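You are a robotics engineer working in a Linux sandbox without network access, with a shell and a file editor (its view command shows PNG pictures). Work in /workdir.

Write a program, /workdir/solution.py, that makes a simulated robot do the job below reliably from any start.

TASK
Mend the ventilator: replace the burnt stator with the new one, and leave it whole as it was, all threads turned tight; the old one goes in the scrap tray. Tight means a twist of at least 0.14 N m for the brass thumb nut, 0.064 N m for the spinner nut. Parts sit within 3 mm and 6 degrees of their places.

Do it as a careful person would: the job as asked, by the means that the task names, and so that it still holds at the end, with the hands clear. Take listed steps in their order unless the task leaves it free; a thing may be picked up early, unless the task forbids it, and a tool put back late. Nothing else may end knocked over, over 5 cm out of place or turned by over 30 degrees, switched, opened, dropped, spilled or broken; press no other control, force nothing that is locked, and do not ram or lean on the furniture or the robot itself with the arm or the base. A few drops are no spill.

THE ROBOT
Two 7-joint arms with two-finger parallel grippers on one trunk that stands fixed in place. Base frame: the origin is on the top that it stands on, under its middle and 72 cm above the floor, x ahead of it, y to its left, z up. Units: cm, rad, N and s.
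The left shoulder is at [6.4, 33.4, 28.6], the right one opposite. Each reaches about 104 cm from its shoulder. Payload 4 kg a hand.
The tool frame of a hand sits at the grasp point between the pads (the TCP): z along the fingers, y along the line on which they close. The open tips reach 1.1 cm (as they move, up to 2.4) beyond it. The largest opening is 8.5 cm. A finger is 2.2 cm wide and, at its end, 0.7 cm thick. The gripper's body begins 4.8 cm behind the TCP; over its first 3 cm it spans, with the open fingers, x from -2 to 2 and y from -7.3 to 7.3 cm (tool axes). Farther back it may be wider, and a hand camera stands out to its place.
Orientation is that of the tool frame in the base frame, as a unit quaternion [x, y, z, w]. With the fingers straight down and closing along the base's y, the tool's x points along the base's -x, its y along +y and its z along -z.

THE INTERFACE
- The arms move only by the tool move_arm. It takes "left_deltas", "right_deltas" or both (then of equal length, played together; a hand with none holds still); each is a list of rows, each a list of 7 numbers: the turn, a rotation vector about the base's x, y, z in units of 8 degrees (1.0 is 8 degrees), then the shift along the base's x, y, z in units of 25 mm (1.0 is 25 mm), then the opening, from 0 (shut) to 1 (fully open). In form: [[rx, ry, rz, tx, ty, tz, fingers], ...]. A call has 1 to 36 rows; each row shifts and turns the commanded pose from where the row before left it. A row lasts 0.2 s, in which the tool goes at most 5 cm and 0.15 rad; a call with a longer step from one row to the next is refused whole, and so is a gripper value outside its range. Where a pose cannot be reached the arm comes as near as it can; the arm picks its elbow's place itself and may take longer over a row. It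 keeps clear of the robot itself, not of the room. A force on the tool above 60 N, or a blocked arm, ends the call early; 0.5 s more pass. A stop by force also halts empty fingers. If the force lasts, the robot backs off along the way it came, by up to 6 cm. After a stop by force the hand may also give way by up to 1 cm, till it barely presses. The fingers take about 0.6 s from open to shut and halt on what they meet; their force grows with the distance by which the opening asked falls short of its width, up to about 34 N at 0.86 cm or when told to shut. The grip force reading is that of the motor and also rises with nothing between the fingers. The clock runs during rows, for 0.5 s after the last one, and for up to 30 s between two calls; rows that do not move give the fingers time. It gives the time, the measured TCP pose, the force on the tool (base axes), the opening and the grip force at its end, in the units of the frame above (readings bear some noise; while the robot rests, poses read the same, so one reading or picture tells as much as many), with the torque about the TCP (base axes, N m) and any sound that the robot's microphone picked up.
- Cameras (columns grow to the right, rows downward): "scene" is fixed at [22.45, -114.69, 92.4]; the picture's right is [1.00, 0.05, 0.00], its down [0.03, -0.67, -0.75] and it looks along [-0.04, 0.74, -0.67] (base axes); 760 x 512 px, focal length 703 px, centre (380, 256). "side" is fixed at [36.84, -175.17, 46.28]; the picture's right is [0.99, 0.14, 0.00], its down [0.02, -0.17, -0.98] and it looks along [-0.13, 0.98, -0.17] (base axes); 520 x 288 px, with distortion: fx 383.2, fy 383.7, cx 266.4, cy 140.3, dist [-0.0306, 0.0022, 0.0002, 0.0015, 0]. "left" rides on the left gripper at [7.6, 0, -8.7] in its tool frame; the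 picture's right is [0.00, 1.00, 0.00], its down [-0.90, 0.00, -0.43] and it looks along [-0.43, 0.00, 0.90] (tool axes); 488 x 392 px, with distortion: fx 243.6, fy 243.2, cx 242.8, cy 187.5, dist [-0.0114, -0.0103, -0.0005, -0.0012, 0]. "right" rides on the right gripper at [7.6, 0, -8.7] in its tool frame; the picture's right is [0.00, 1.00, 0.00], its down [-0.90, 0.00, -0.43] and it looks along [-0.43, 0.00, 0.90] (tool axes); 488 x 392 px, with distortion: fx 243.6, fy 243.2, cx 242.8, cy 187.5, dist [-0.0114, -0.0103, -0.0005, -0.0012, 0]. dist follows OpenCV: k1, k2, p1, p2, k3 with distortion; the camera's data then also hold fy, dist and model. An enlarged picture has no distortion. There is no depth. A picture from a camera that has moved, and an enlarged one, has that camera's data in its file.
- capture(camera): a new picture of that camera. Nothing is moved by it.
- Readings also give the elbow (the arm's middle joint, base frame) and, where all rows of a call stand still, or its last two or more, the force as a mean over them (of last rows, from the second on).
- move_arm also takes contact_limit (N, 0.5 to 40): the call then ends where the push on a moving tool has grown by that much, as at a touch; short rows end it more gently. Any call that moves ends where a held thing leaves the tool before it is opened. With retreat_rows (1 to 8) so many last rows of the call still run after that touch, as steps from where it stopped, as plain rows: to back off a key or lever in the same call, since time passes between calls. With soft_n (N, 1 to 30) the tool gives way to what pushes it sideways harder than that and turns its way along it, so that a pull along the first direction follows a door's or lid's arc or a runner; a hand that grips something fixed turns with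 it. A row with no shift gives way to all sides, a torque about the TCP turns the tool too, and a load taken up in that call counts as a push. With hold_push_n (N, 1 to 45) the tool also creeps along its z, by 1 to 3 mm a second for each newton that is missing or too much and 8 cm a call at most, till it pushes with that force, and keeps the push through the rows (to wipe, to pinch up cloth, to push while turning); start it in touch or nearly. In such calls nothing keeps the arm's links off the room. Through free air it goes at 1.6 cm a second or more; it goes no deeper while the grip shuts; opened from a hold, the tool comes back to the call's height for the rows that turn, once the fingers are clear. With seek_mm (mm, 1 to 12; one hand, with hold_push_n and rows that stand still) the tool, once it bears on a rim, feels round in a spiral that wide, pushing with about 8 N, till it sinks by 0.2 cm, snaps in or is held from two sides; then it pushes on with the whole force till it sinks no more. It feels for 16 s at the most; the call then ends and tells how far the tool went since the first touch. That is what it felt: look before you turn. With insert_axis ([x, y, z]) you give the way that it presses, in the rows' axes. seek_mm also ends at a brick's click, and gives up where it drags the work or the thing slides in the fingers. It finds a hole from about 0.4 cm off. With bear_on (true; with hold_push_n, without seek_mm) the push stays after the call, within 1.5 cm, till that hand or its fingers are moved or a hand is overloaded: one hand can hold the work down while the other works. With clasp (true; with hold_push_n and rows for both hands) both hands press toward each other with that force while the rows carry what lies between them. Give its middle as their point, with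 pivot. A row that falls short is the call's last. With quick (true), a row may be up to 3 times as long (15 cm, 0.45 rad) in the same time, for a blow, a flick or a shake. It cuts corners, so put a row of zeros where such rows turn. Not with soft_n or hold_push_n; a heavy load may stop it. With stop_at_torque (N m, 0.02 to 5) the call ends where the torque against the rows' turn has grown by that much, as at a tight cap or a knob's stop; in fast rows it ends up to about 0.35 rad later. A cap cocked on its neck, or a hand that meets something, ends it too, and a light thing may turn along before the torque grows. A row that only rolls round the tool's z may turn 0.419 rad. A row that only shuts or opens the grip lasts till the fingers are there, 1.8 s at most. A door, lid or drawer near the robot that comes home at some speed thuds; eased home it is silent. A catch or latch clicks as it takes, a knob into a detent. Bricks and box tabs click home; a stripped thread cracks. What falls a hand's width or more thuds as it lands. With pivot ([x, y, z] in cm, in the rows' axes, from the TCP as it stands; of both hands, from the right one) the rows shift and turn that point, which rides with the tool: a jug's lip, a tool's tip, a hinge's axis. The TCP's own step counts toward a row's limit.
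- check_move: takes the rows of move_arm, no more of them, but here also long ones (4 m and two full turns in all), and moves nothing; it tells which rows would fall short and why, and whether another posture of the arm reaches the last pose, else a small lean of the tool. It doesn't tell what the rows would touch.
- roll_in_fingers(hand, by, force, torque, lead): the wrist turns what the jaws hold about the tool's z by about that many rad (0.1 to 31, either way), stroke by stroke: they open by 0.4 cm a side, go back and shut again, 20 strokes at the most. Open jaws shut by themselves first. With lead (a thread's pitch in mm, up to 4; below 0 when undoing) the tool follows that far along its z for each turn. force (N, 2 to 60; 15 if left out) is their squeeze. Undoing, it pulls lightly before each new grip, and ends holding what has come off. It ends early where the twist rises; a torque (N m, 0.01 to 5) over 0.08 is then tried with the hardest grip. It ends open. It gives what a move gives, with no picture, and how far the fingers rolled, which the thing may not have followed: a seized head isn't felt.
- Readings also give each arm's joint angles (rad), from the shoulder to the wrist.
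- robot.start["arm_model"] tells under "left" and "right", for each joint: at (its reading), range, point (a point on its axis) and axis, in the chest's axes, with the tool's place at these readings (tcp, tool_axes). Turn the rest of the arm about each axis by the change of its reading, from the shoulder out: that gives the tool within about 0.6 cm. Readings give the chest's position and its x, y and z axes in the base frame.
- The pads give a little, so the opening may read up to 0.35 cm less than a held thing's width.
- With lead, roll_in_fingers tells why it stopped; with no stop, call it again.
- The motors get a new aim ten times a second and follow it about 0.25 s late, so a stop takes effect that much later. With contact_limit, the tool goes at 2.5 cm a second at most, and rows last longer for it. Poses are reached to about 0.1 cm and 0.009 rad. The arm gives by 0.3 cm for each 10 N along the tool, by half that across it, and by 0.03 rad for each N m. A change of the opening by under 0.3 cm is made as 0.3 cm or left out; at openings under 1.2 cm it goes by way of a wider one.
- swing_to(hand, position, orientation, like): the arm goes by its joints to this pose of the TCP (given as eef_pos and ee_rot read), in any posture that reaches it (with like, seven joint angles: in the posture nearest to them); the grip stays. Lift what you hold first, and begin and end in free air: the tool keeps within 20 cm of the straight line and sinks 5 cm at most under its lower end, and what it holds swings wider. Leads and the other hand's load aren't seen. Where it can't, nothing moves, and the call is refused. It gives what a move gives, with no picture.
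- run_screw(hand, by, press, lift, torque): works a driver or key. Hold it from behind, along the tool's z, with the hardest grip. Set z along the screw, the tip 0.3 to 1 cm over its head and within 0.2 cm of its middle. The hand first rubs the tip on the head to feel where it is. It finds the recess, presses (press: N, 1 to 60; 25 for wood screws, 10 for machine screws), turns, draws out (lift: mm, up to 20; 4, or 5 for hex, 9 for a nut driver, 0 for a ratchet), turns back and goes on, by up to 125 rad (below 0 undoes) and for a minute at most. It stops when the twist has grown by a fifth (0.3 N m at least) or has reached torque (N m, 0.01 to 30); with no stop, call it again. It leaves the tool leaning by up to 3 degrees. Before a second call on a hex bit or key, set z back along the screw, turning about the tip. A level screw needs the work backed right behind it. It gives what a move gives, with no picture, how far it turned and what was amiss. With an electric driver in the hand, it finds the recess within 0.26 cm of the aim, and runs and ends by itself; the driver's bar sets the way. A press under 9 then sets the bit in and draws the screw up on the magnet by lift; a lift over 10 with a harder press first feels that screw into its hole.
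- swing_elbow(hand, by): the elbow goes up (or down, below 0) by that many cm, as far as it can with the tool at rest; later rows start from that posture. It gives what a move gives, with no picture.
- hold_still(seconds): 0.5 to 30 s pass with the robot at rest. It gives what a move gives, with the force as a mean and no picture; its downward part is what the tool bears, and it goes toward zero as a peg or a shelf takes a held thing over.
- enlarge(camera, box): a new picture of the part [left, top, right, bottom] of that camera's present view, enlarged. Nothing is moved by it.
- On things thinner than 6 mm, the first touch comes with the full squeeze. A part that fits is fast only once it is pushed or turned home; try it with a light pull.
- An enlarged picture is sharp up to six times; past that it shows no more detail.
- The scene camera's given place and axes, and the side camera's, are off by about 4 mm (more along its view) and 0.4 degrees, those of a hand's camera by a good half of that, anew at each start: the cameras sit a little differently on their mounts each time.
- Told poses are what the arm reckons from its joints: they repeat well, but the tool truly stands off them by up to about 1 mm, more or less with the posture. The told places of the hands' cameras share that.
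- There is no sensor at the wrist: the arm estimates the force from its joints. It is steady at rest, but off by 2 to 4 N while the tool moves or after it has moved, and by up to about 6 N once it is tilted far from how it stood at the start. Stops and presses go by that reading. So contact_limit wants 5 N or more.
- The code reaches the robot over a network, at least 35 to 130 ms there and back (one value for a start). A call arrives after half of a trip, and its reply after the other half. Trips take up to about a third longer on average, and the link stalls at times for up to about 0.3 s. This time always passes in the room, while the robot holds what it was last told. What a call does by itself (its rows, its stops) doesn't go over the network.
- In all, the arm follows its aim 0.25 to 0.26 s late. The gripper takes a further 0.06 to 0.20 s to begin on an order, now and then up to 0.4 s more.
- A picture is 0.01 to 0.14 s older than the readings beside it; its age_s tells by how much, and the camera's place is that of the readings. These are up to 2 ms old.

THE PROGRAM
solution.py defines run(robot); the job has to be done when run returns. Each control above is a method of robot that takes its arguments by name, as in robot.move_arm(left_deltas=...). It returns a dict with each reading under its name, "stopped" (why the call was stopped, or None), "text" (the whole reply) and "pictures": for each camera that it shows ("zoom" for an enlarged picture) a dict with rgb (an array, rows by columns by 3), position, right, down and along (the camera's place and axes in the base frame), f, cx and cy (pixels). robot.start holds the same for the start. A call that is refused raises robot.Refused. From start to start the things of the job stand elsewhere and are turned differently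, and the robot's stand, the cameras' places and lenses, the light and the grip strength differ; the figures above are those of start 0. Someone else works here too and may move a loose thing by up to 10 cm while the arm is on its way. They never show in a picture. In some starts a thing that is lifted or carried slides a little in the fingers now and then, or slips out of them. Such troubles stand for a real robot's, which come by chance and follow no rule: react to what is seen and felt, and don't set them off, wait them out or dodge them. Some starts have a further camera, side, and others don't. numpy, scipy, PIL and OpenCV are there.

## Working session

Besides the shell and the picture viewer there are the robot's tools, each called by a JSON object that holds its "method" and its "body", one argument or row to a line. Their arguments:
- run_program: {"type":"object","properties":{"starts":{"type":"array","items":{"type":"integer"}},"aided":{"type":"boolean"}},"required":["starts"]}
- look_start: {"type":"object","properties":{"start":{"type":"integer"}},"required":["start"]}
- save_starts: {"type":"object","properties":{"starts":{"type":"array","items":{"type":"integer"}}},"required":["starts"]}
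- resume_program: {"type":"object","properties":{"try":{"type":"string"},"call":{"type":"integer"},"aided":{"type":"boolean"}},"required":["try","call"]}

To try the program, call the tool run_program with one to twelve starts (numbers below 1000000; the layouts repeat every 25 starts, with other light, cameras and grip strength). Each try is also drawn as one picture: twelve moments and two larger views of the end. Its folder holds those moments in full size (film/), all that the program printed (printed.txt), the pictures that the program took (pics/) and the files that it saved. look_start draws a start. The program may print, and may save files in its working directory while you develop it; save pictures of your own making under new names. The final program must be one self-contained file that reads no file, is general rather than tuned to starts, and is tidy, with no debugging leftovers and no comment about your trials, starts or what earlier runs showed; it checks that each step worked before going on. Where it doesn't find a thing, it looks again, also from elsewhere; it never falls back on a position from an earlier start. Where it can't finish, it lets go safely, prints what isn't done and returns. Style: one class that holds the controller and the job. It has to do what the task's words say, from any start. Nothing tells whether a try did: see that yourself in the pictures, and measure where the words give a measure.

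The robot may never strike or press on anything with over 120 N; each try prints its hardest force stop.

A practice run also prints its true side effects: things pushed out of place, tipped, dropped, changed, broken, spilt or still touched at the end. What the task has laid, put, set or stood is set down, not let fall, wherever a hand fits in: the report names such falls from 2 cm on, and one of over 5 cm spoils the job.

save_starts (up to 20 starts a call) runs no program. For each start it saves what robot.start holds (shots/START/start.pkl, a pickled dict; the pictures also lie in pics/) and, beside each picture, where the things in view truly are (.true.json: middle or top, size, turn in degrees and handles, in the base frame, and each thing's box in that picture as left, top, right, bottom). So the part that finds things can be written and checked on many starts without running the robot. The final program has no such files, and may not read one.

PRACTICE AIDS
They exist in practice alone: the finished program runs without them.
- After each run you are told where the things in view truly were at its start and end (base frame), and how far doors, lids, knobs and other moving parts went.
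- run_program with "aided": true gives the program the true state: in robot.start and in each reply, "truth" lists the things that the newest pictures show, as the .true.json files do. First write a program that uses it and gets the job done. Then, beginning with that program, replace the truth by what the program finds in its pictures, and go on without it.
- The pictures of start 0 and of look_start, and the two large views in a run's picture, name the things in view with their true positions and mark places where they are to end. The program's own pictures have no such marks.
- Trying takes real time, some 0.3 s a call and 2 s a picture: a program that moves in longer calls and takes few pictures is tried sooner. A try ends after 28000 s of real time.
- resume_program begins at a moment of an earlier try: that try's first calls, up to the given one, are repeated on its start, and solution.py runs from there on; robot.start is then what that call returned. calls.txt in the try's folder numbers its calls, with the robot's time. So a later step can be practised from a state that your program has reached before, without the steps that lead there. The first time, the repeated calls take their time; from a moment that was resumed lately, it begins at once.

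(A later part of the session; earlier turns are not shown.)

View /workdir/pics/m.png

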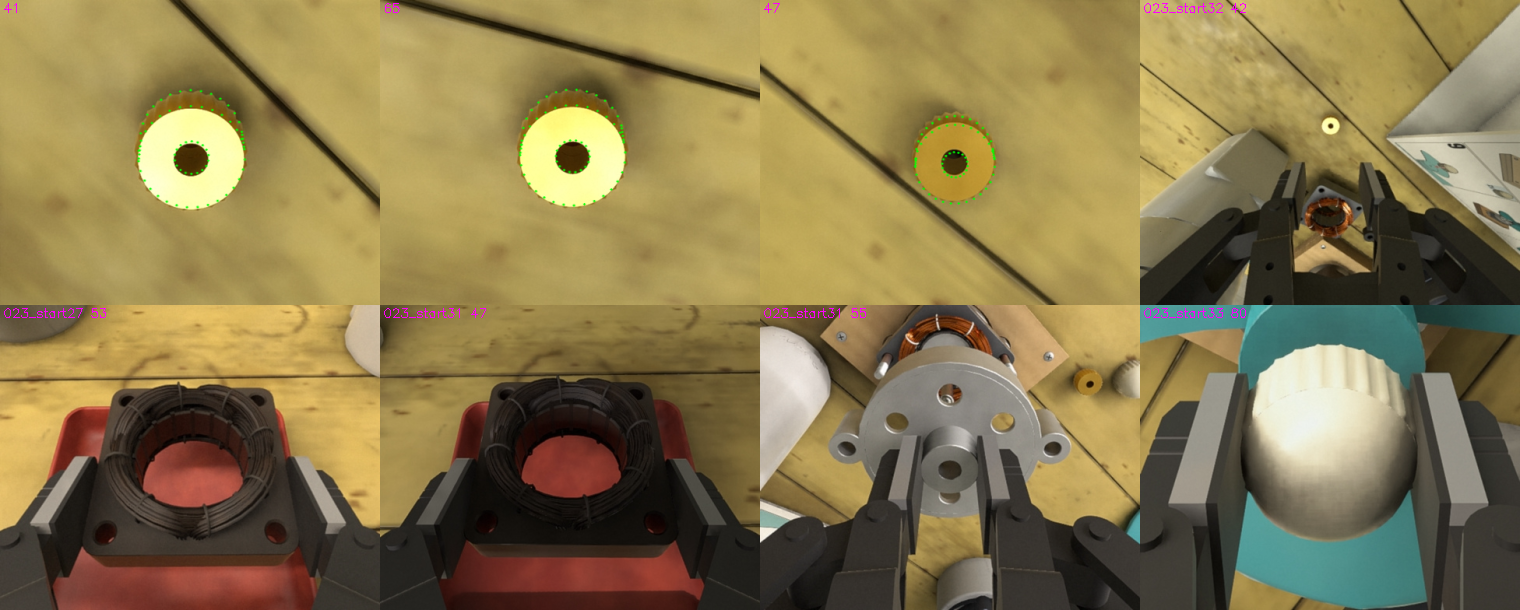

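```bash
cd /workdir; wc -l src/*.py; cat src/10_head.py src/20_arm.py src/30_move.py
```

```text
  111 src/10_head.py
  225 src/20_arm.py
  216 src/30_move.py
  118 src/40_see.py
   92 src/45_fit.py
  119 src/47_find.py
  149 src/50_survey.py
  242 src/60_handle.py
  266 src/70_job.py
 1538 total
"""Mend the ventilator: swap its burnt stator for the new one and build it up again.

Lengths are in cm and angles in degrees, unless a name or a comment says otherwise.
A pose is a place and a rotation matrix; a part's place is the middle of its underside.
"""
from contextlib import suppress
from itertools import combinations, product
from types import SimpleNamespace

import cv2
import numpy as np
from scipy import ndimage
from scipy.optimize import least_squares, minimize
from scipy.sparse.csgraph import dijkstra
from scipy.spatial.transform import Rotation


class Mender:
    """The controller and the job."""

    HANDS = ("left", "right")
    UP = np.array([0.0, 0.0, 1.0])
    FULL_GAP = 8.5
    CAMERA_AT = np.array([7.6, 0.0, -8.6])
    # The mast between the arms, as spheres: x, y, z, radius.
    MAST = np.array([(0, 0, 2.5, 5.2)]
                    + [(x, y, 9.8, 1.9) for x in (-8, -5, -2, 1, 4, 6.5) for y in (-1.7, 1.7)]
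                    + [(-0.27 * (z - 10), 0, z, 2.3) for z in range(12, 80, 3)])
    BENCH_LOW, BENCH_HIGH, CELL = np.array([-30.0, -85.0]), np.array([45.0, 85.0]), 0.5

    # The ventilator. seat: height of a part's underside when it is built in; width: between the
    # fingers; hold and floor: the height at which they take it and the lowest that they may reach;
    # period: the turn after which it looks the same; leans: how the hand may lean at the motor.
    PARTS = {kind: SimpleNamespace(**dict(zip(
        ("seat", "height", "radius", "width", "hold", "floor", "period", "leans"), row))) for kind, row in {
        "spinner": (13.8, 2.3, 1.6, 3.2, 0.9, 0.25, 30, (0,)),
        "impeller": (10.4, 3.4, 9.4, 3.96, 3.1, 2.43, 360, (0, -18, 18)),
        "collar": (8.8, 1.4, 1.05, 2.12, 0.9, 0.22, 30, (0,)),
        "nut": (7.4, 1.8, 1.1, 2.2, 1.3, 0.69, 30, (0, 6, -6)),
        "shell": (5.2, 3.6, 4.9, 2.12, 3.1, 2.42, 180, (0,)),
        "stator": (2.15, 4.3, 4.9, 7.4, 2.0, 1.35, 90, (-60, -47))}.items()}
    # Threads: turns from first catch to tight, rise per turn, the hand's sweep, twist to tighten in N m.
    THREADS = {"spinner": SimpleNamespace(turns=3.0, pitch=0.08, sweep=120.0, twist=0.11),
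               "nut": SimpleNamespace(turns=6.0, pitch=0.1, sweep=96.0, twist=0.24)}
    STUDS = {"first nut": np.array([2.93, -2.93, 0.0]), "second nut": np.array([-2.93, 2.93, 0.0])}
    BASE_TOP, STUD_TOP, SHAFT_TOP, CLEAR, TRAY_FLOOR = 2.3, 8.8, 13.8, 15.2, 0.4
    BLADE_GAP, KEY_PLAY = 42.0, 19.0
    # Edges to be seen, as upright prisms: x, y, radius, bottom, top and, if not round, the half
    # lengths of the straight sides. One without height is a hole's mouth or a flat disc.
    SHAPES = {
        "spinner": [(0, 0, 1.55, -0.05, 1.33)],
        "impeller": [(0, 0, 2.0, 1.9, 3.4), (0, 0, 0.28, 3.4, 3.4)],
        "collar": [(0, 0, 1.05, 0.0, 1.4), (0, 0, 0.53, 1.4, 1.4), (0, 0, 0.53, 0.0, 0.0)],
        "nut": [(0, 0, 1.03, 0.7, 1.8), (0, 0, 0.33, 1.8, 1.8), (0, 0, 0.33, 0.0, 0.0)],
        "shell": [(0, 0, 3.68, 0.0, 2.22), (0, 0, 1.08, 2.2, 3.6)]
                 + [(x, -x, radius, 2.2, 2.2) for x in (-2.95, 2.95) for radius in (0.73, 0.35)]
                 + [(2.4 * np.cos(angle), 2.4 * np.sin(angle), 0.44, 2.2, 2.2) for angle in np.radians(range(45, 405, 60))],
        "stator": [(0, 0, 0.64, 1.3, 3.11, 3.03, 3.03)] + [(x, y, 0.37, 3.11, 3.11) for x in (-2.93, 2.93) for y in (-2.93, 2.93)],
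        "tray": [(0, 0, 1.2, 2.53, 2.53, 5.76, 5.76)],
        "base": [(0, 0, 0.05, 0.0, 2.3, 6.45, 7.47), (0, 0, 1.57, 13.8, 15.1), (0, 0, 2.0, 13.8, 13.8)]
                + [(x, y, 0.4, 2.35, 2.35) for x in (-5.32, 5.32) for y in (-6.33, 6.33)],
        "studs": [(x, -x, *rod) for x in (-2.95, 2.95) for rod in ((0.29, 5.3, 8.68), (0.2, 8.8, 8.8))]
                 + [(0, 0, 1.95, 5.55, 5.55), (0, 0, 0.7, 6.0, 6.0)],
        "stud": [(0, 0, 0.29, 7.4, 8.7), (0, 0, 0.2, 8.8, 8.8), (0, 0, 0.74, 7.4, 7.4)],
        "shaft": [(0, 0, 0.4, 10.2, 12.4), (0, 0, 0.24, 12.4, 13.67), (0, 0, 0.15, 13.8, 13.8)]}
    DOME = (0.61, 1.76)  # the spinner's cap: height of its sphere's middle, and radius
    # tint and leeway: colour, as the difference from the bench's; shade: dark or bright; ring and level: where
    # on the thing that colour shows; beyond: the radius from which it no longer does; field: the radius
    # of a close look; sure: the least agreement with its edges that counts as seeing it.
    LOOKS = {kind: SimpleNamespace(**dict(zip(
        ("tint", "leeway", "shade", "ring", "level", "beyond", "field", "sure"), row))) for kind, row in {
        "spinner": ((-0.09, -0.39), (0.09, 0.14), 1, (0.0, 1.4), 1.3, 2.3, 3.2, 0.26),
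        "impeller": ((-0.85, -0.53), (0.55, 0.3), 0, (0.0, 8.0), 1.3, 11.0, 4.4, 0.38),
        "collar": ((-0.11, -0.47), (0.12, 0.19), -1, (0.5, 1.0), 1.2, 1.7, 2.7, 0.4),
        "nut": ((0.06, 0.48), (0.19, 0.35), 0, (0.3, 1.0), 1.6, 1.7, 2.7, 0.36),
        "shell": ((-0.12, -0.48), (0.09, 0.14), 1, (0.0, 3.5), 2.0, 5.2, 6.4, 0.38),
        "burnt stator": ((-0.03, -0.42), (0.15, 0.19), -1, (2.4, 3.6), 3.2, 5.6, 6.4, 0.34),
        "new stator": ((0.62, 0.35), (0.4, 0.5), 0, (2.3, 3.1), 3.9, 4.0, 6.4, 0.34),
        "tray": ((0.7, -0.5), (0.4, 0.3), 0, (0.0, 7.0), 1.6, 10.5, 12.0, 0.25)}.items()}

    class Slipped(Exception):
        """The part has left the fingers."""

    class Blocked(Exception):
        """The arm cannot get to a pose."""

    def __init__(self, robot):
        self.robot = robot
        self.now = robot.start
        chest = np.array(self.now["chest position"], float)
        self.arm = {}
        for hand, side in zip(self.HANDS, (1, -1)):
            model = robot.start["arm_model"][hand]
            axes = np.array(model["axis"], float)
            self.arm[hand] = SimpleNamespace(
                at=np.array(model["at"]), range=np.array(model["range"]),
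                points=np.array(model["point"]) + chest,
                axes=axes / np.linalg.norm(axes, axis=1, keepdims=True),
                tcp=np.array(model["tcp"]) + chest,
                tool=Rotation.from_matrix(np.array(model["tool_axes"]).T).as_matrix(),
                side=side, home=(np.array([38.0, 55.0 * side, 32.0]), self.tool(34 * side)),
                aim=self.pose(hand), gap=self.now[hand + "_finger_gap"], mount=np.zeros(6), held=None, barred=[], trail=[],
                tint=np.array([0.14, 0.56]))
        for hand, arm in self.arm.items():
            arm.resting = self.spheres(hand, self.postures(hand, arm.home[0][None], arm.home[1][None])[0])
        self.cells = self.grid(self.BENCH_LOW, self.BENCH_HIGH, self.CELL)
        self.bare = np.zeros(self.cells.shape[:2], bool)
        self.columns, self.bounds, self.front = np.zeros((0, 4)), np.array([-68.0, 68.0]), self.BENCH_HIGH[0]
        self.things, self.seats, self.built = {}, {}, set()
        self.worker, self.helper = self.HANDS

    # ------------------------------------------------------------------ geometry

    @staticmethod
    def spin(angle):
        """Rotation about the vertical; an array of angles gives an array of them."""
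        return Rotation.from_rotvec(np.multiply.outer(angle, [0.0, 0.0, 1.0]), degrees=True).as_matrix()

    @staticmethod
    def heading(angle):
        return np.array([np.cos(np.radians(angle)), np.sin(np.radians(angle)), 0.0])

    @staticmethod
    def bearing(vector):
        return float(np.degrees(np.arctan2(vector[1], vector[0])))

    @staticmethod
    def wrap(angle, period=360.0):
        return (angle + period / 2) % period - period / 2

    @classmethod
    def yaw(cls, pose):
        return cls.bearing(pose[1][:, 1]) - 90.0

    @staticmethod
    def compose(outer, inner):
        return outer[0] + outer[1] @ inner[0], outer[1] @ inner[1]

    @staticmethod
    def invert(pose):
        return -pose[1].T @ pose[0], pose[1].T

    @classmethod
    def tool(cls, yaw, lean=0.0):
        """Fingers down, camera toward yaw; the hand leans toward (+) or away from (-) the camera."""
        tip = Rotation.from_euler("y", lean, degrees=True).as_matrix()
        return cls.spin(yaw) @ tip @ np.diag([1.0, -1.0, -1.0])

    @staticmethod
    def tip(gap):
        """How far the finger tips reach beyond the TCP at this opening."""
        return float(np.sqrt(5.715 ** 2 - (gap / 2 - 0.49) ** 2) - 3.25)

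    @staticmethod
    def kind(name):
        return name.split()[-1]

    def part(self, name):
        return self.PARTS[self.kind(name)]

    # ------------------------------------------------------------------ arm model

    def pose(self, hand):
        return (np.array(self.now[hand + "_eef_pos"], float),
                Rotation.from_quat(self.now[hand + "_ee_rot"]).as_matrix())

    def joints(self, hand):
        return np.array(self.now[hand + "_joint angles"], float)

    def hand_yaw(self, hand):
        return self.yaw(self.arm[hand].aim) + 180.0

    def other(self, hand):
        return self.HANDS[1 - self.HANDS.index(hand)]

    def chain(self, hand, q):
        """Tool poses, joint points and joint axes for a batch of postures."""
        arm = self.arm[hand]
        turn, shift = np.tile(np.eye(3), (len(q), 1, 1)), np.zeros((len(q), 3))
        points, axes = [], []
        for point, axis, angle in zip(arm.points, arm.axes, (q - arm.at).T):
            points.append(turn @ point + shift)
            axes.append(turn @ axis)
            step = Rotation.from_rotvec(axes[-1] * angle[:, None]).as_matrix()
            turn = step @ turn
            shift = np.einsum("nij,nj->ni", step, shift - points[-1]) + points[-1]
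        return turn @ arm.tcp + shift, turn @ arm.tool, np.stack(points, 1), np.stack(axes, 1)

    def solve(self, hand, places, turns, seeds, rounds=25):
        """Postures for a batch of tool poses, and which of the poses they reach."""
        low, high = self.arm[hand].range.T + np.array([[0.05], [-0.05]])
        q = np.array(seeds, float)
        for _ in range(rounds):
            place, turn, points, axes = self.chain(hand, q)
            twist = Rotation.from_matrix(turns @ turn.transpose(0, 2, 1)).as_rotvec()
            error = np.hstack([places - place, 30 * twist])
            reached = np.linalg.norm(error, axis=1) < 0.1
            if reached.all():
                break
            jacobian = np.concatenate([np.cross(axes, place[:, None] - points), 30 * axes], 2)
            for _ in range(2):
                square = jacobian.transpose(0, 2, 1) @ jacobian + 4 * np.eye(6)
                step = (jacobian @ np.linalg.solve(square, error[..., None]))[..., 0]
                jacobian[((q <= low) & (step < 0)) | ((q >= high) & (step > 0))] = 0.0
            step *= 0.4 / np.maximum(0.4, np.abs(step).max(1, keepdims=True))
            q = np.clip(q + step, low, high)
        return q, reached

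    def spare(self, hand, q):
        """How far the joints are from their ends, in rad; the elbow's swivel can make up for the last one."""
        low, high = self.arm[hand].range.T
        return np.minimum(np.minimum(q - low, high - q)[:, :6].min(1), 1.2 - np.abs(np.sin(q[:, 1]) * q[:, 2]))

    def wrists(self, hand, places, turns):
        """The wrist's middle, seen from the shoulder, for a batch of tool poses."""
        arm = self.arm[hand]
        return places - np.linalg.norm(arm.tcp - arm.points[5]) * turns[:, :, 2] - arm.points[1]

    def postures(self, hand, places, turns):
        """Elbow-up postures for a batch of tool poses, found from a straight, unturned arm."""
        wrists = self.wrists(hand, places, turns)
        seeds = np.tile([0.0, 0.45, 0.0, 1.7, 0.0, 1.0, 0.0], (len(places), 1))
        seeds[:, 0] = np.arctan2(wrists[:, 1], wrists[:, 0]) * np.sign(self.arm[hand].axes[0, 2])
        _, turn, _, axes = self.chain(hand, seeds)
        swivel = Rotation.from_matrix(turns @ turn.transpose(0, 2, 1)).as_quat(canonical=True)
        seeds[:, 6] = np.clip(2 * np.arctan2((swivel[:, :3] * axes[:, 6]).sum(1), swivel[:, 3]), -3, 3)
        q, reached = self.solve(hand, places, turns, seeds)
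        wound = np.flatnonzero(np.abs(q[:, 6]) > 2.99)
        if len(wound):
            seeds = q[wound] * [1, 1, 1, 1, 1, 1, -1]
            other, found = self.solve(hand, places[wound], turns[wound], seeds)
            better = found & (~reached[wound] | (np.abs(other[:, 2]) < np.abs(q[wound, 2])))
            q[wound[better]], reached[wound[better]] = other[better], True
        return q, reached

    def body(self, hand, q, gap):
        """Spheres round the hand and round the links, for a batch of postures."""
        half, tip = gap / 2, self.tip(gap)
        side = [(0, half + 0.4, tip - 1.1, 1.1), (0, half + 0.7, tip - 2.9, 1.3),
                (0, half + 1.5, tip - 4.9, 1.9), (0, 3.7 + 0.42 * half, tip - 7.4, 1.7),
                (0, 5.0 + 0.22 * half, -9.0, 1.7), (6.0, 2.6, -15.6, 2.6)]
        balls = np.array(side + [(x, -y, z, r) for x, y, z, r in side]
                         + [(0, 0, -7.4, 2.8), (0, 0, -11, 4.0), (8.3, 0, -10.1, 2.1), (-4.3, 0, -11, 1.9),
                            (0, 0, -15, 4.2), (0, 0, -19, 4.4), (0, 0, -23, 4.4), (0, 0, -27, 4.8)])
        place, turn, points, _ = self.chain(hand, q)
        centres = place[:, None] + balls[:, :3] @ turn.transpose(0, 2, 1)
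        along = np.linspace(0, 1, 7)[None, :, None]
        links = np.concatenate([points[:, a, None] * (1 - along) + points[:, b, None] * along
                                for a, b in ((1, 3), (3, 5))], 1)
        return (centres, balls[:, 3]), (links, np.repeat([6.0, 5.0], 7))

    def spheres(self, hand, q=None, gap=FULL_GAP):
        """The arm in these postures, or as it stands now, as spheres: x, y, z, radius."""
        if q is None:
            q, gap = self.joints(hand)[None], self.now[hand + "_finger_gap"]
        return np.vstack([np.c_[centres.reshape(-1, 3), np.tile(radii, len(q))]
                          for centres, radii in self.body(hand, q, gap)])

    def load(self, hand, q):
        """Spheres round the held part, for a batch of postures."""
        held = self.arm[hand].held
        part = self.part(held.name)
        ring = [self.heading(angle) * (part.radius - part.height / 2) for angle in range(0, 360, 24)]
        balls = held.pose[0] + (np.array(ring + [np.zeros(3)]) + self.UP * part.height / 2) @ held.pose[1].T
        place, turn = self.chain(hand, q)[:2]
        return place[:, None] + balls @ turn.transpose(0, 2, 1), np.full(len(balls), part.height / 2)

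    @staticmethod
    def apart(centres, radii, balls):
        distance = np.linalg.norm(centres[:, :, None] - balls[:, :3], axis=3)
        return (distance - radii[:, None] - balls[:, 3]).min((1, 2))

    @staticmethod
    def above(centres, radii, columns):
        """Least distance from spheres to upright columns (x, y, radius, top)."""
        out = np.linalg.norm(centres[:, :, None, :2] - columns[:, :2], axis=3) - columns[:, 2]
        over = centres[:, :, None, 2] - columns[:, 3]
        distance = np.hypot(np.maximum(out, 0), np.maximum(over, 0)) + np.minimum(np.maximum(out, over), 0)
        return (distance - radii[:, None]).min((1, 2))

    def outline(self, name):
        """A known thing as upright columns: x, y, radius, top."""
        kind, (place, turn) = self.kind(name), self.things[name]
        if kind == "base":
            shape = [(x, y, 2.2, self.BASE_TOP) for x in (-4.6, -1.5, 1.5, 4.6) for y in (-5.6, -2.8, 0, 2.8, 5.6)]
        elif kind == "rotor":
            shape = [(0, 0, 3.7, 6.0), (0, 0, 0.5, self.SHAFT_TOP)]
            shape += [(*stud[:2], 0.5, self.STUD_TOP) for stud in self.STUDS.values()]
        elif kind == "tray":
            shape = [(*(self.spin(side) @ [6.6, along, 0])[:2], 0.7, 2.5)
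                     for side in (0, 90, 180, 270) for along in np.arange(-6.4, 6.5, 1.6)] + [(0, 0, 6.5, -2.0)]
        elif kind == "stator":
            shape = [(0, 0, 3.7, 4.3)] + [(x, y, 1.3, 3.2) for x in (-2.5, 2.5) for y in (-2.5, 2.5)]
        else:
            part = self.part(name)
            shape = [(0, 0, part.radius, min(part.height, 2.3)), (0, 0, part.width / 2, part.height)]
        shape = np.array(shape, float)
        return np.c_[place[:2] + shape[:, :2] @ turn[:2, :2].T, shape[:, 2], place[2] + shape[:, 3]]

    def obstacles(self, skip=()):
        """Columns for the arms' feet, for known things and for whatever else stands on the bench."""
        feet = [(*arm.points[0, :2], 4.8, 30.0) for arm in self.arm.values()]
        return np.vstack([feet, self.columns] + [self.outline(name) for name in self.things if name not in skip])

    def clearance(self, hand, q, gap, skip=(), rival=None):
        """Free room round the arm and its load for a batch of postures."""
        robot = np.vstack([self.MAST + [0, 0, 0, 0.7], self.spheres(self.other(hand)) if rival is None else rival])
        columns, room = self.obstacles(skip), []
        for batch in np.array_split(q, 1 + len(q) // 30):
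            (centres, radii), (links, thick) = self.body(hand, batch, gap)
            own = np.linalg.norm(centres[:, :, None] - links[:, None, :3], axis=3) - radii[:, None] - thick[0]
            gaps = [self.above(centres, radii, columns), self.apart(centres, radii, robot),
                    self.apart(links, thick, robot), own.min((1, 2)) - 0.5,
                    (centres[:, :, 2] - radii).min(1) + 1.5, links[:, :, 0].min(1) + 18.0,
                    (np.ptp(self.bounds) / 2 - np.abs(centres[:, :, 1] - self.bounds.mean()) - radii).min(1)]
            if self.arm[hand].held:
                gaps += [self.above(*self.load(hand, batch), columns), self.apart(*self.load(hand, batch), robot)]
            room.append(np.min(gaps, axis=0))
        return np.concatenate(room)

    def ease(self, hand, places, turns, gap, skip=(), rival=None):
        """How well the arm can take each of these poses: 0 at best, minus infinity where it cannot."""
        ease = np.full(len(places), -np.inf)
        span = np.linalg.norm(self.wrists(hand, places, turns), axis=1)
        usable = (span > 26.0) & (span < 71.5)
        for place, turn in self.arm[hand].barred:
            usable &= (np.linalg.norm(places - place, axis=1) > 3.0) | (np.abs(turns - turn).max((1, 2)) > 0.2)
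        index = np.flatnonzero(usable)
        if len(index):
            q, reached = self.postures(hand, places[index], turns[index])
            spare = self.spare(hand, q)
            room = self.clearance(hand, q, gap, skip, self.arm[self.other(hand)].resting if rival is None else rival)
            cost = (3.0 - np.minimum(room, 3.0)) + 3 * np.maximum(0.6 - spare, 0) + 0.15 * np.abs(q[:, 6])
            ease[index] = np.where(reached & (room > 0.3) & (spare > 0.12), -cost, -np.inf)
        return ease

    # ------------------------------------------------------------------ motion

    @staticmethod
    def between(start, end, stride=4.0, sweep=8.4):
        """Evenly spaced poses on the straight way from one pose to another, without the first."""
        shift = end[0] - start[0]
        twist = Rotation.from_matrix(end[1] @ start[1].T).as_rotvec()
        count = int(max(1, np.ceil(np.linalg.norm(shift) / stride),
                        np.ceil(np.degrees(np.linalg.norm(twist)) / sweep)))
        return [(start[0] + shift * part, Rotation.from_rotvec(twist * part).as_matrix() @ start[1])
                for part in np.arange(1, count + 1) / count]

    def rows(self, hand, steps):
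        """(place, turn, gap) steps as the argument that move_arm takes."""
        rows, (place, turn) = [], self.arm[hand].aim
        for new_place, new_turn, gap in steps:
            twist = Rotation.from_matrix(new_turn @ turn.T).as_rotvec(degrees=True)
            rows.append(np.r_[twist / 8, (new_place - place) / 2.5, np.clip(gap / self.FULL_GAP, 0, 1)].round(7).tolist())
            place, turn = new_place, new_turn
        return {hand + "_deltas": rows}

    def play(self, hand, steps, **options):
        """Run (place, turn, gap) steps. Returns whether all of them were done."""
        arm = self.arm[hand]
        for first in range(0, len(steps), 36):
            start, chunk = arm.aim, steps[first:first + 36]
            self.now = self.robot.move_arm(**self.rows(hand, chunk), **options)
            arm.aim, arm.gap = chunk[-1][:2], chunk[-1][2]
            cut_short = bool(self.now["stopped"]) or "out of reach" in self.now["text"]
            if cut_short:
                arm.aim = self.stopped_at(hand, start[0], arm.aim[0])
            self.check_hold(hand)
            if cut_short:
                return False
        return True

    def stopped_at(self, hand, start, end):
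        """The commanded pose after a call that ended early: on its line, as far as the tool got."""
        place, turn = self.pose(hand)
        way = (end - start) / max(np.linalg.norm(end - start), 1e-9)
        on_line = start + way * ((place - start) @ way)
        aimed = self.arm[hand].aim[1]
        if np.linalg.norm(on_line - place) > 0.3 or Rotation.from_matrix(aimed @ turn.T).magnitude() > 0.03:
            return place, turn
        return on_line, aimed

    def check_hold(self, hand):
        """Raise Slipped when the fingers have closed on the place where the part was."""
        held = self.arm[hand].held
        if held and self.now[hand + "_finger_gap"] < self.part(held.name).width - 0.7:
            self.release(hand)
            raise self.Slipped(held.name)

    def release(self, hand):
        """Book the held part as standing where the hand has it now."""
        arm = self.arm[hand]
        place, turn = self.compose(self.pose(hand), arm.held.pose)
        self.things[arm.held.name] = place, self.spin(self.yaw((place, turn)))
        arm.held = None

    def glide(self, hand, *poses, gap=None, stride=4.0, **options):
        """Straight moves through these poses."""
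        arm = self.arm[hand]
        gap = arm.gap if gap is None else gap
        steps, start = [], arm.aim
        for end in poses:
            steps += [(*pose, gap) for pose in self.between(start, end, stride)]
            start = end
        return self.play(hand, steps, **options)

    def shift(self, hand, by, **options):
        place, turn = self.arm[hand].aim
        return self.glide(hand, (place + by, turn), **options)

    def settle(self, hand, pose):
        """Creep onto a pose until the readings agree with it."""
        for _ in range(3):
            error = pose[0] - self.pose(hand)[0]
            if np.linalg.norm(error[:2]) < 0.045 or np.linalg.norm(error) > 0.4:
                break
            self.shift(hand, 0.8 * error)

    def grip(self, hand, gap):
        """Drive the fingers to an opening and return the opening that they reach."""
        self.play(hand, [(*self.arm[hand].aim, gap)])
        return self.now[hand + "_finger_gap"]

    def sweep(self, hand, start, end):
        """The postures on the way from one to another when all joints turn evenly."""
        fine = np.linspace(start, end, 12)
        length = np.linalg.norm(np.diff(self.chain(hand, fine)[0], axis=0), axis=1).sum()
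        return np.linspace(start, end, 2 + int(max(length / 2.0, np.abs(end - start).max() / 0.12)))

    def waypoints(self, hand, goal):
        """The present and the goal's posture, then some passed lately, some near both and some out in the open."""
        arm = self.arm[hand]
        ends = [self.solve(hand, arm.aim[0][None], arm.aim[1][None], self.joints(hand)[None])[0],
                self.postures(hand, goal[0][None], goal[1][None])[0]]
        nodes = ends + arm.trail[-5:]
        shifts = np.array([(0, 0, 5), (0, 0, 10), (0, 0, 17), (6, 0, 8), (12, 0, 16),
                           (3, 7, 10), (3, -7, 10), (14, 10, 18), (14, -10, 18)])
        hubs = np.array(list(product((28, 42), np.arange(-15, 60, 18) * arm.side, (32,))))
        for (place, turn), q in zip((arm.aim, goal), ends):
            near = self.solve(hand, place + shifts, np.tile(turn, (len(shifts), 1, 1)), np.tile(q, (len(shifts), 1)))
            far = self.postures(hand, hubs, np.tile(turn, (len(hubs), 1, 1)))
            nodes += [found[reached & (self.spare(hand, found) > 0.15)] for found, reached in (near, far)]
        return np.vstack(nodes)

    def route(self, hand, goal, gap, failed, margin):
        """The legs, as postures, of the shortest clear way to a pose; none where there is no way."""
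        nodes = self.waypoints(hand, goal)
        room = self.clearance(hand, nodes, gap)
        usable = (room > 0.5) | (np.arange(len(nodes)) < 2)
        nodes, room = nodes[usable], room[usable]
        places = self.chain(hand, nodes)[0]
        cost = 6.0 + np.linalg.norm(places[:, None] - places, axis=2) + 8 * np.abs(nodes[:, None] - nodes).max(2)
        for leg in failed:
            cost[np.ix_(*(np.abs(nodes - end).max(1) < 0.35 for end in leg[[0, -1]]))] = 0.0
        legs = {}
        while room[1] > -0.4:
            before = dijkstra(cost, indices=0, return_predecessors=True)[1]
            if before[1] < 0:
                break
            stops = [1]
            while stops[0]:
                stops.insert(0, before[stops[0]])
            pairs = list(zip(stops, stops[1:]))
            for a, b in (pair for pair in pairs if pair not in legs):
                leg = self.sweep(hand, nodes[a], nodes[b])
                ramp = 0.1 * np.arange(len(leg)) - 0.3
                needed = np.minimum(margin, np.minimum(room[a] + ramp, room[b] + ramp[::-1]))
                if (self.clearance(hand, leg, gap) < needed).any():
                    cost[a, b] = 0.0
                    break
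                legs[a, b] = leg
            else:
                return [legs[pair] for pair in pairs]
        return []

    def follow(self, hand, leg, gap, goal=None):
        """Lead the tool along the poses of these postures, in stretches that keep the elbow up."""
        poses = list(zip(*self.chain(hand, leg[1:])[:2]))
        poses = (poses[:-1] + [goal or poses[-1]])[::-1][::1 if self.arm[hand].held else 2][::-1]
        count = min(len(poses), 1 + int(max(np.ptp(leg[:, 0]) / 0.9, len(poses) / 36)))
        for stretch in np.array_split(np.arange(len(poses)), count):
            stretch = [poses[index] for index in stretch]
            if not (self.reaches(hand, stretch) and self.glide(hand, *stretch, gap=gap, stride=4.9)):
                return False
            self.raise_elbow(hand)
        self.arm[hand].trail.append(leg[[0, -1]])
        return True

    def reaches(self, hand, poses):
        """Ask the robot whether straight moves through these poses are within its reach."""
        steps = [(*pose, self.arm[hand].gap) for pose in poses]
        return "fall short" not in self.robot.check_move(**self.rows(hand, steps))["text"]

    def travel(self, hand, goal, gap=None):
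        """Go through free air to a pose, in the posture that suits it."""
        arm, failed = self.arm[hand], []
        gap = arm.gap if gap is None else gap
        self.raise_elbow(hand)
        for attempt in range(7):
            narrow = min(gap, arm.gap)
            width = self.now[hand + "_finger_gap"] if arm.held else narrow
            legs = self.route(hand, goal, width, failed, 1.3) or self.route(hand, goal, width, failed, 0.5)
            for leg in legs:
                if not self.follow(hand, leg, narrow, goal if leg is legs[-1] else None):
                    failed.append(leg)
                    break
            else:
                if legs:
                    if gap != narrow:
                        self.grip(hand, gap)
                    return
            if (attempt == 3 or not legs) and not self.unwind(hand):
                break
        arm.barred.append(goal)
        raise self.Blocked("the %s arm has no clear way" % hand)

    def unwind(self, hand):
        """Get out of an awkward posture by a swing in the open. Returns whether the posture changed."""
        arm = self.arm[hand]
        if np.abs(self.postures(hand, arm.aim[0][None], arm.aim[1][None])[0] - self.joints(hand)).max() < 0.6:
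            return False
        place, turn = arm.aim
        ways = [(np.r_[place[:2], max(place[2], 32.0)], turn), (np.array([max(place[0], 40.0), place[1], 34.0]), turn)]
        return self.reaches(hand, ways) and self.glide(hand, *ways) and self.swing(hand)

    def swing(self, hand):
        """Change to the usual posture for the present pose, which lies in the open. Returns whether it was done."""
        arm = self.arm[hand]
        like = self.postures(hand, arm.aim[0][None], arm.aim[1][None])[0][0]
        try:
            self.now = self.robot.swing_to(hand=hand, position=arm.aim[0].tolist(), like=like.tolist(),
                                           orientation=Rotation.from_matrix(arm.aim[1]).as_quat().tolist())
        except self.robot.Refused:
            return False
        arm.aim = self.pose(hand)
        self.check_hold(hand)
        return True

    def raise_elbow(self, hand):
        """Bring the elbow back up when it has wandered sideways."""
        if abs(np.sin(self.joints(hand)[1:3]).prod()) > 0.14:
            self.now = self.robot.swing_elbow(hand=hand, by=25.0)
            self.check_hold(hand)

    def rest(self, hand):
        """Take an empty hand out to its side, clear of the bench and of the other arm."""
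        arm = self.arm[hand]
        if np.linalg.norm(arm.aim[0] - arm.home[0]) > 1.0:
            self.travel(hand, arm.home, self.FULL_GAP)
            if np.abs(self.spheres(hand) - arm.resting).max() > 3.0:
                self.swing(hand)
```

```bash
cd /workdir; cat src/40_see.py src/45_fit.py
```

```text
    # ------------------------------------------------------------------ pictures

    def view(self, picture, hand=None, mount=None):
        """A picture with its camera, corrected for how a hand's camera sits on its mount."""
        axes = Rotation.from_matrix(np.stack([picture["right"], picture["down"], picture["along"]], 1)).as_matrix()
        if mount is None:
            mount = self.arm[hand].mount if hand else np.zeros(6)
        return SimpleNamespace(
            picture=picture, hand=hand, rgb=picture["rgb"], eye=picture["position"] + axes @ mount[:3],
            axes=axes @ Rotation.from_rotvec(mount[3:], degrees=True).as_matrix(),
            f=np.array([picture["f"], picture.get("fy", picture["f"])]),
            centre=np.array([picture["cx"], picture["cy"]]) - 0.5, dist=picture.get("dist"), slopes={})

    @staticmethod
    def distort(view, flat):
        if view.dist is None:
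            return flat
        k1, k2, p1, p2, k3 = view.dist
        x, y = np.moveaxis(np.clip(flat, -1.5, 1.5), -1, 0)
        r2 = x * x + y * y
        scale = 1 + r2 * (k1 + r2 * (k2 + r2 * k3))
        return np.stack([x * scale + 2 * p1 * x * y + p2 * (r2 + 2 * x * x),
                         y * scale + 2 * p2 * x * y + p1 * (r2 + 2 * y * y)], -1)

    @classmethod
    def project(cls, view, points):
        local = (np.asarray(points, float) - view.eye) @ view.axes
        return view.centre + view.f * cls.distort(view, local[..., :2] / np.maximum(local[..., 2:], 1e-3))

    @classmethod
    def land(cls, view, pixels, height):
        """Where the rays through these pixels meet the level plane at a height."""
        flat = seen = (pixels - view.centre) / view.f
        for _ in range(5):
            flat = flat + seen - cls.distort(view, flat)
        rays = np.concatenate([flat, np.ones_like(flat[..., :1])], -1) @ view.axes.T
        return view.eye + rays * (height - view.eye[2]) / rays[..., 2:]

    @staticmethod
    def sample(image, pixels):
        """Values of an image at a two-dimensional array of pixels; zero outside it."""
        pixels = np.clip(pixels, -9, 9999).astype(np.float32)
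        return cv2.remap(image, pixels[..., 0], pixels[..., 1], cv2.INTER_LINEAR)

    @staticmethod
    def grid(low, high, step, height=0.0):
        x, y = np.meshgrid(*(np.arange(a, b, step) for a, b in zip(low[:2], high[:2])), indexing="ij")
        return np.stack([x, y, np.full_like(x, height, dtype=float)], -1)

    def pause(self, hand):
        """Let the arm come to rest."""
        self.now = self.robot.hold_still(seconds=0.5)
        self.check_hold(hand)

    def snap(self, hand):
        self.pause(hand)
        return self.view(self.robot.capture(camera=hand)["pictures"][hand], hand)

    def zoom(self, hand, middle, radius):
        """An enlarged picture of what lies within a radius of a point."""
        self.pause(hand)
        start = self.robot.start
        lens = self.view(start["pictures"][hand], hand)
        then = np.array(start[hand + "_eef_pos"]), Rotation.from_quat(start[hand + "_ee_rot"]).as_matrix()
        point = self.compose(then, self.compose(self.invert(self.pose(hand)), (middle, np.eye(3))))[0]
        size = np.array(lens.rgb.shape[1::-1])
        half = size * np.clip(radius * lens.f[0] / np.linalg.norm(point - lens.eye) / size[1], 1 / 12, 1 / 2)
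        pixel = np.clip(self.project(lens, point), half, size - half)
        box = np.r_[pixel - half, pixel + half].round().astype(int).tolist()
        return self.view(self.robot.enlarge(camera=hand, box=box)["pictures"]["zoom"], hand)

    @staticmethod
    def tints(view):
        """Per pixel: log ratios red over green and green over blue, and log brightness."""
        light = np.log(cv2.GaussianBlur(view.rgb.astype(np.float32), (0, 0), 1.0) + 8)
        return light[..., 0] - light[..., 1], light[..., 1] - light[..., 2], light.mean(2)

    def bench_mask(self, view):
        """The pixels that show the bare, yellow bench."""
        red, yellow, _ = self.tints(view)
        likely = (yellow > 0.38) & (red > -0.02) & (red < 0.32)
        if likely.mean() < 0.02:
            return np.zeros(red.shape, np.float32)
        near = (np.abs(red - np.median(red[likely])) < 0.065) & (np.abs(yellow - np.median(yellow[likely])) < 0.17)
        return ndimage.binary_opening(ndimage.binary_closing(near, iterations=2), iterations=2).astype(np.float32)

    def calibrate(self, hand, views):
        """Find the camera's true seat on the hand: all its pictures must agree on the bench's grain."""
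        step = 0.14
        ground = self.grid(self.BENCH_LOW, self.BENCH_HIGH, step)
        plans, matches = [], []
        for view in views:
            pixels, light = self.project(view, ground), self.tints(view)[2]
            bare = self.sample(self.bench_mask(view), pixels) > 0.99
            flat = self.sample(light, pixels)
            grain = np.clip(128 + 600 * (flat - cv2.GaussianBlur(flat, (0, 0), 5)), 0, 255).astype(np.uint8)
            close = np.linalg.norm(ground - view.eye, axis=2) < 1.5 * view.eye[2]
            plans.append((view, grain, ndimage.binary_erosion(bare & close, iterations=12)))
        for (one, grain, bare), (two, other_grain, other_bare) in combinations(plans, 2):
            marks = cv2.goodFeaturesToTrack(grain, 120, 0.03, 10, mask=(bare & other_bare).astype(np.uint8), blockSize=9)
            if marks is None:
                continue
            moved, _, _ = cv2.calcOpticalFlowPyrLK(grain, other_grain, marks, None, winSize=(19, 19), maxLevel=1)
            back, _, _ = cv2.calcOpticalFlowPyrLK(other_grain, grain, moved, None, winSize=(19, 19), maxLevel=1)
            good = np.linalg.norm(back - marks, axis=2)[:, 0] < 0.4
            spots = [ground[0, 0] + np.c_[found[good, 0, ::-1] * step, np.zeros(good.sum())] for found in (marks, moved)]
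            matches.append([(view.picture, self.project(view, spot)) for view, spot in zip((one, two), spots)])

        def misfit(mount):
            ends = [[self.land(self.view(picture, mount=mount), pixels, 0.0) for picture, pixels in pair] for pair in matches]
            return np.concatenate([((a - b)[:, :2] / 0.05).ravel() for a, b in ends] + [mount / 0.3])

        mount = self.arm[hand].mount
        for scale in (6.0, 1.0):
            mount = least_squares(misfit, mount, loss="cauchy", f_scale=scale).x
        self.arm[hand].mount = mount
        return int((np.abs(misfit(mount)[:-6]) < 2).sum() / 2)

    # ------------------------------------------------------------------ matching shapes to pictures

    @staticmethod
    def rim(radius, half_x=0.0, half_y=0.0):
        """Evenly spaced points round a rounded rectangle, and the directions in which it runs there."""
        angles = np.radians(np.arange(2.5, 365, 5.0))
        path = np.exp(1j * angles) * radius + np.sign(np.cos(angles)) * half_x + 1j * np.sign(np.sin(angles)) * half_y
        run = np.r_[0.0, np.cumsum(np.abs(np.diff(path)))]
        at = np.linspace(0, run[-1], int(min(12 + 3 * run[-1], 64)), endpoint=False) + 0.01
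        here, ahead = np.interp(at, run, path), np.interp(at + 0.01, run, path)
        return [np.c_[z.real, z.imag, np.zeros(len(z))] for z in (here, (ahead - here) / np.abs(ahead - here))]

    def contours(self, shape, pose, eye):
        """Points on the edges of a shape that an eye can see, with the edges' directions, in the shape's frame."""
        eye, found = pose[1].T @ (eye - pose[0]), []
        for x, y, radius, bottom, top, *halves in self.SHAPES[shape]:
            points, ways = self.rim(radius, *halves)
            points += [x, y, 0]
            facing = (np.cross(ways, self.UP) * (eye - points)).sum(1) > 0
            if top > bottom:
                for level, open_to_eye in ((top, eye[2] > top), (bottom, eye[2] < bottom)):
                    found.append(np.c_[points + level * self.UP, ways][facing | open_to_eye])
                for corner in points[facing != np.roll(facing, 1)]:
                    levels = np.arange(bottom + 0.2, top, 0.25)[:, None]
                    found.append(np.c_[corner + levels * self.UP, np.tile(self.UP, (len(levels), 1))])
            elif (eye[2] > top) == (top > 0):
                found.append(np.c_[points + top * self.UP, ways])
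        if shape == "spinner":
            middle, radius = self.DOME[0] * self.UP, self.DOME[1]
            found[0] = found[0][((found[0][:, :3] - middle) * (eye - found[0][:, :3])).sum(1) > 0]
            toward = Rotation.align_vectors(eye - middle, self.UP)[0]
            points, ways = self.rim(radius)
            points = middle + toward.apply(points + self.UP * radius ** 2 / np.linalg.norm(eye - middle))
            found.append(np.c_[points, toward.apply(ways)][points[:, 2] > top])
        return np.vstack(found).reshape(-1, 2, 3).transpose(1, 0, 2)

    @staticmethod
    def slopes(view, blur):
        """Per pixel: the products xx, xy and yy of the colour gradient, scaled so that clear edges peak near one."""
        if blur not in view.slopes:
            light = cv2.GaussianBlur(np.sqrt(view.rgb.astype(np.float32)), (0, 0), blur)
            light += 1.5 * (light - light.mean(2, keepdims=True))
            x, y = cv2.Sobel(light, -1, 1, 0), cv2.Sobel(light, -1, 0, 1)
            products = np.stack([(x * x).sum(2), (x * y).sum(2), (y * y).sum(2)], -1)
            steep = np.sqrt(products[..., 0] + products[..., 2])
            peak = cv2.dilate(steep, np.ones((1 + 2 * int(1.5 * blur + 1),) * 2, np.uint8))
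            view.slopes[blur] = products / (peak + 1.5 * np.median(steep) + 0.01)[..., None] ** 2
        return view.slopes[blur]

    def agreement(self, view, contours, places, turn, blur):
        """For each place: how well these contours lie on edges of the picture, from 0 to 1."""
        points = places[:, None] + contours[0] @ turn.T
        pixels = self.project(view, points)
        x, y = np.moveaxis(self.project(view, points + 0.02 * contours[1] @ turn.T) - pixels, -1, 0)
        xx, xy, yy = np.moveaxis(self.sample(self.slopes(view, blur), pixels), -1, 0)
        along = np.maximum(xx * x * x + 2 * xy * x * y + yy * y * y, 0) / (x * x + y * y + 1e-12)
        return np.maximum(np.sqrt(np.maximum(xx + yy - along, 0)) - np.sqrt(along), 0).mean(1)

    def fit(self, views, shape, pose, spans, frame=np.eye(3)):
        """The pose near a given one in which a shape fits the pictures best, and how well it does.

        spans: how far it may lie off along the x, y and z of frame, in yaw and in pitch.
        """
        def moved(change):
            return (pose[0] + frame @ change[:3],
                    Rotation.from_rotvec(frame @ [0, change[4], change[3]], degrees=True).as_matrix() @ pose[1])

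        def score(change, shifts, blur):
            place, turn = moved(change)
            return np.mean([self.agreement(view, edges, place + shifts @ frame.T, turn, max(1.0, round(blur * scale, 1)))
                            for view, edges, scale in zip(views, contours, scales)], axis=0)

        spans = np.r_[spans, np.zeros(5 - len(spans))]
        scales = [view.f[0] / np.linalg.norm(view.eye - pose[0]) for view in views]
        size = max(outline[2] + np.hypot(*outline[:2]) + max(outline[5:], default=0) for outline in self.SHAPES[shape])
        step = max(2.5 / max(scales), spans[:3].max() / 20)
        steps = step * np.array([1, 1, 3, 1.5 * np.degrees(1 / size), 3 * np.degrees(1 / size)])
        ranges = [np.arange(-(span // unit), span // unit + 1) * unit for span, unit in zip(spans, steps)]
        shifts, tries = np.array(list(product(*ranges[:3]))), []
        for angles in product(*ranges[3:]):
            contours = [self.contours(shape, moved(np.r_[0, 0, 0, angles]), view.eye) for view in views]
            scores = score(np.r_[0, 0, 0, angles], shifts, 0.7 * step)
            tries.append((scores.max(), *shifts[scores.argmax()], *angles))
        best, units = np.array(max(tries)[1:]), np.diag(steps)[spans > 0]
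        options = dict(xatol=0.02, initial_simplex=0.6 * np.eye(len(units) + 1, len(units), -1))
        for blur in (0.7 * step, 1.3 / max(scales)):
            contours = [self.contours(shape, moved(best), view.eye) for view in views]
            result = minimize(lambda change: -score(best + change @ units, np.zeros((1, 3)), blur)[0],
                              np.zeros(len(units)), method="Nelder-Mead", options=options)
            best = best + result.x @ units
        return moved(best), -result.fun
```

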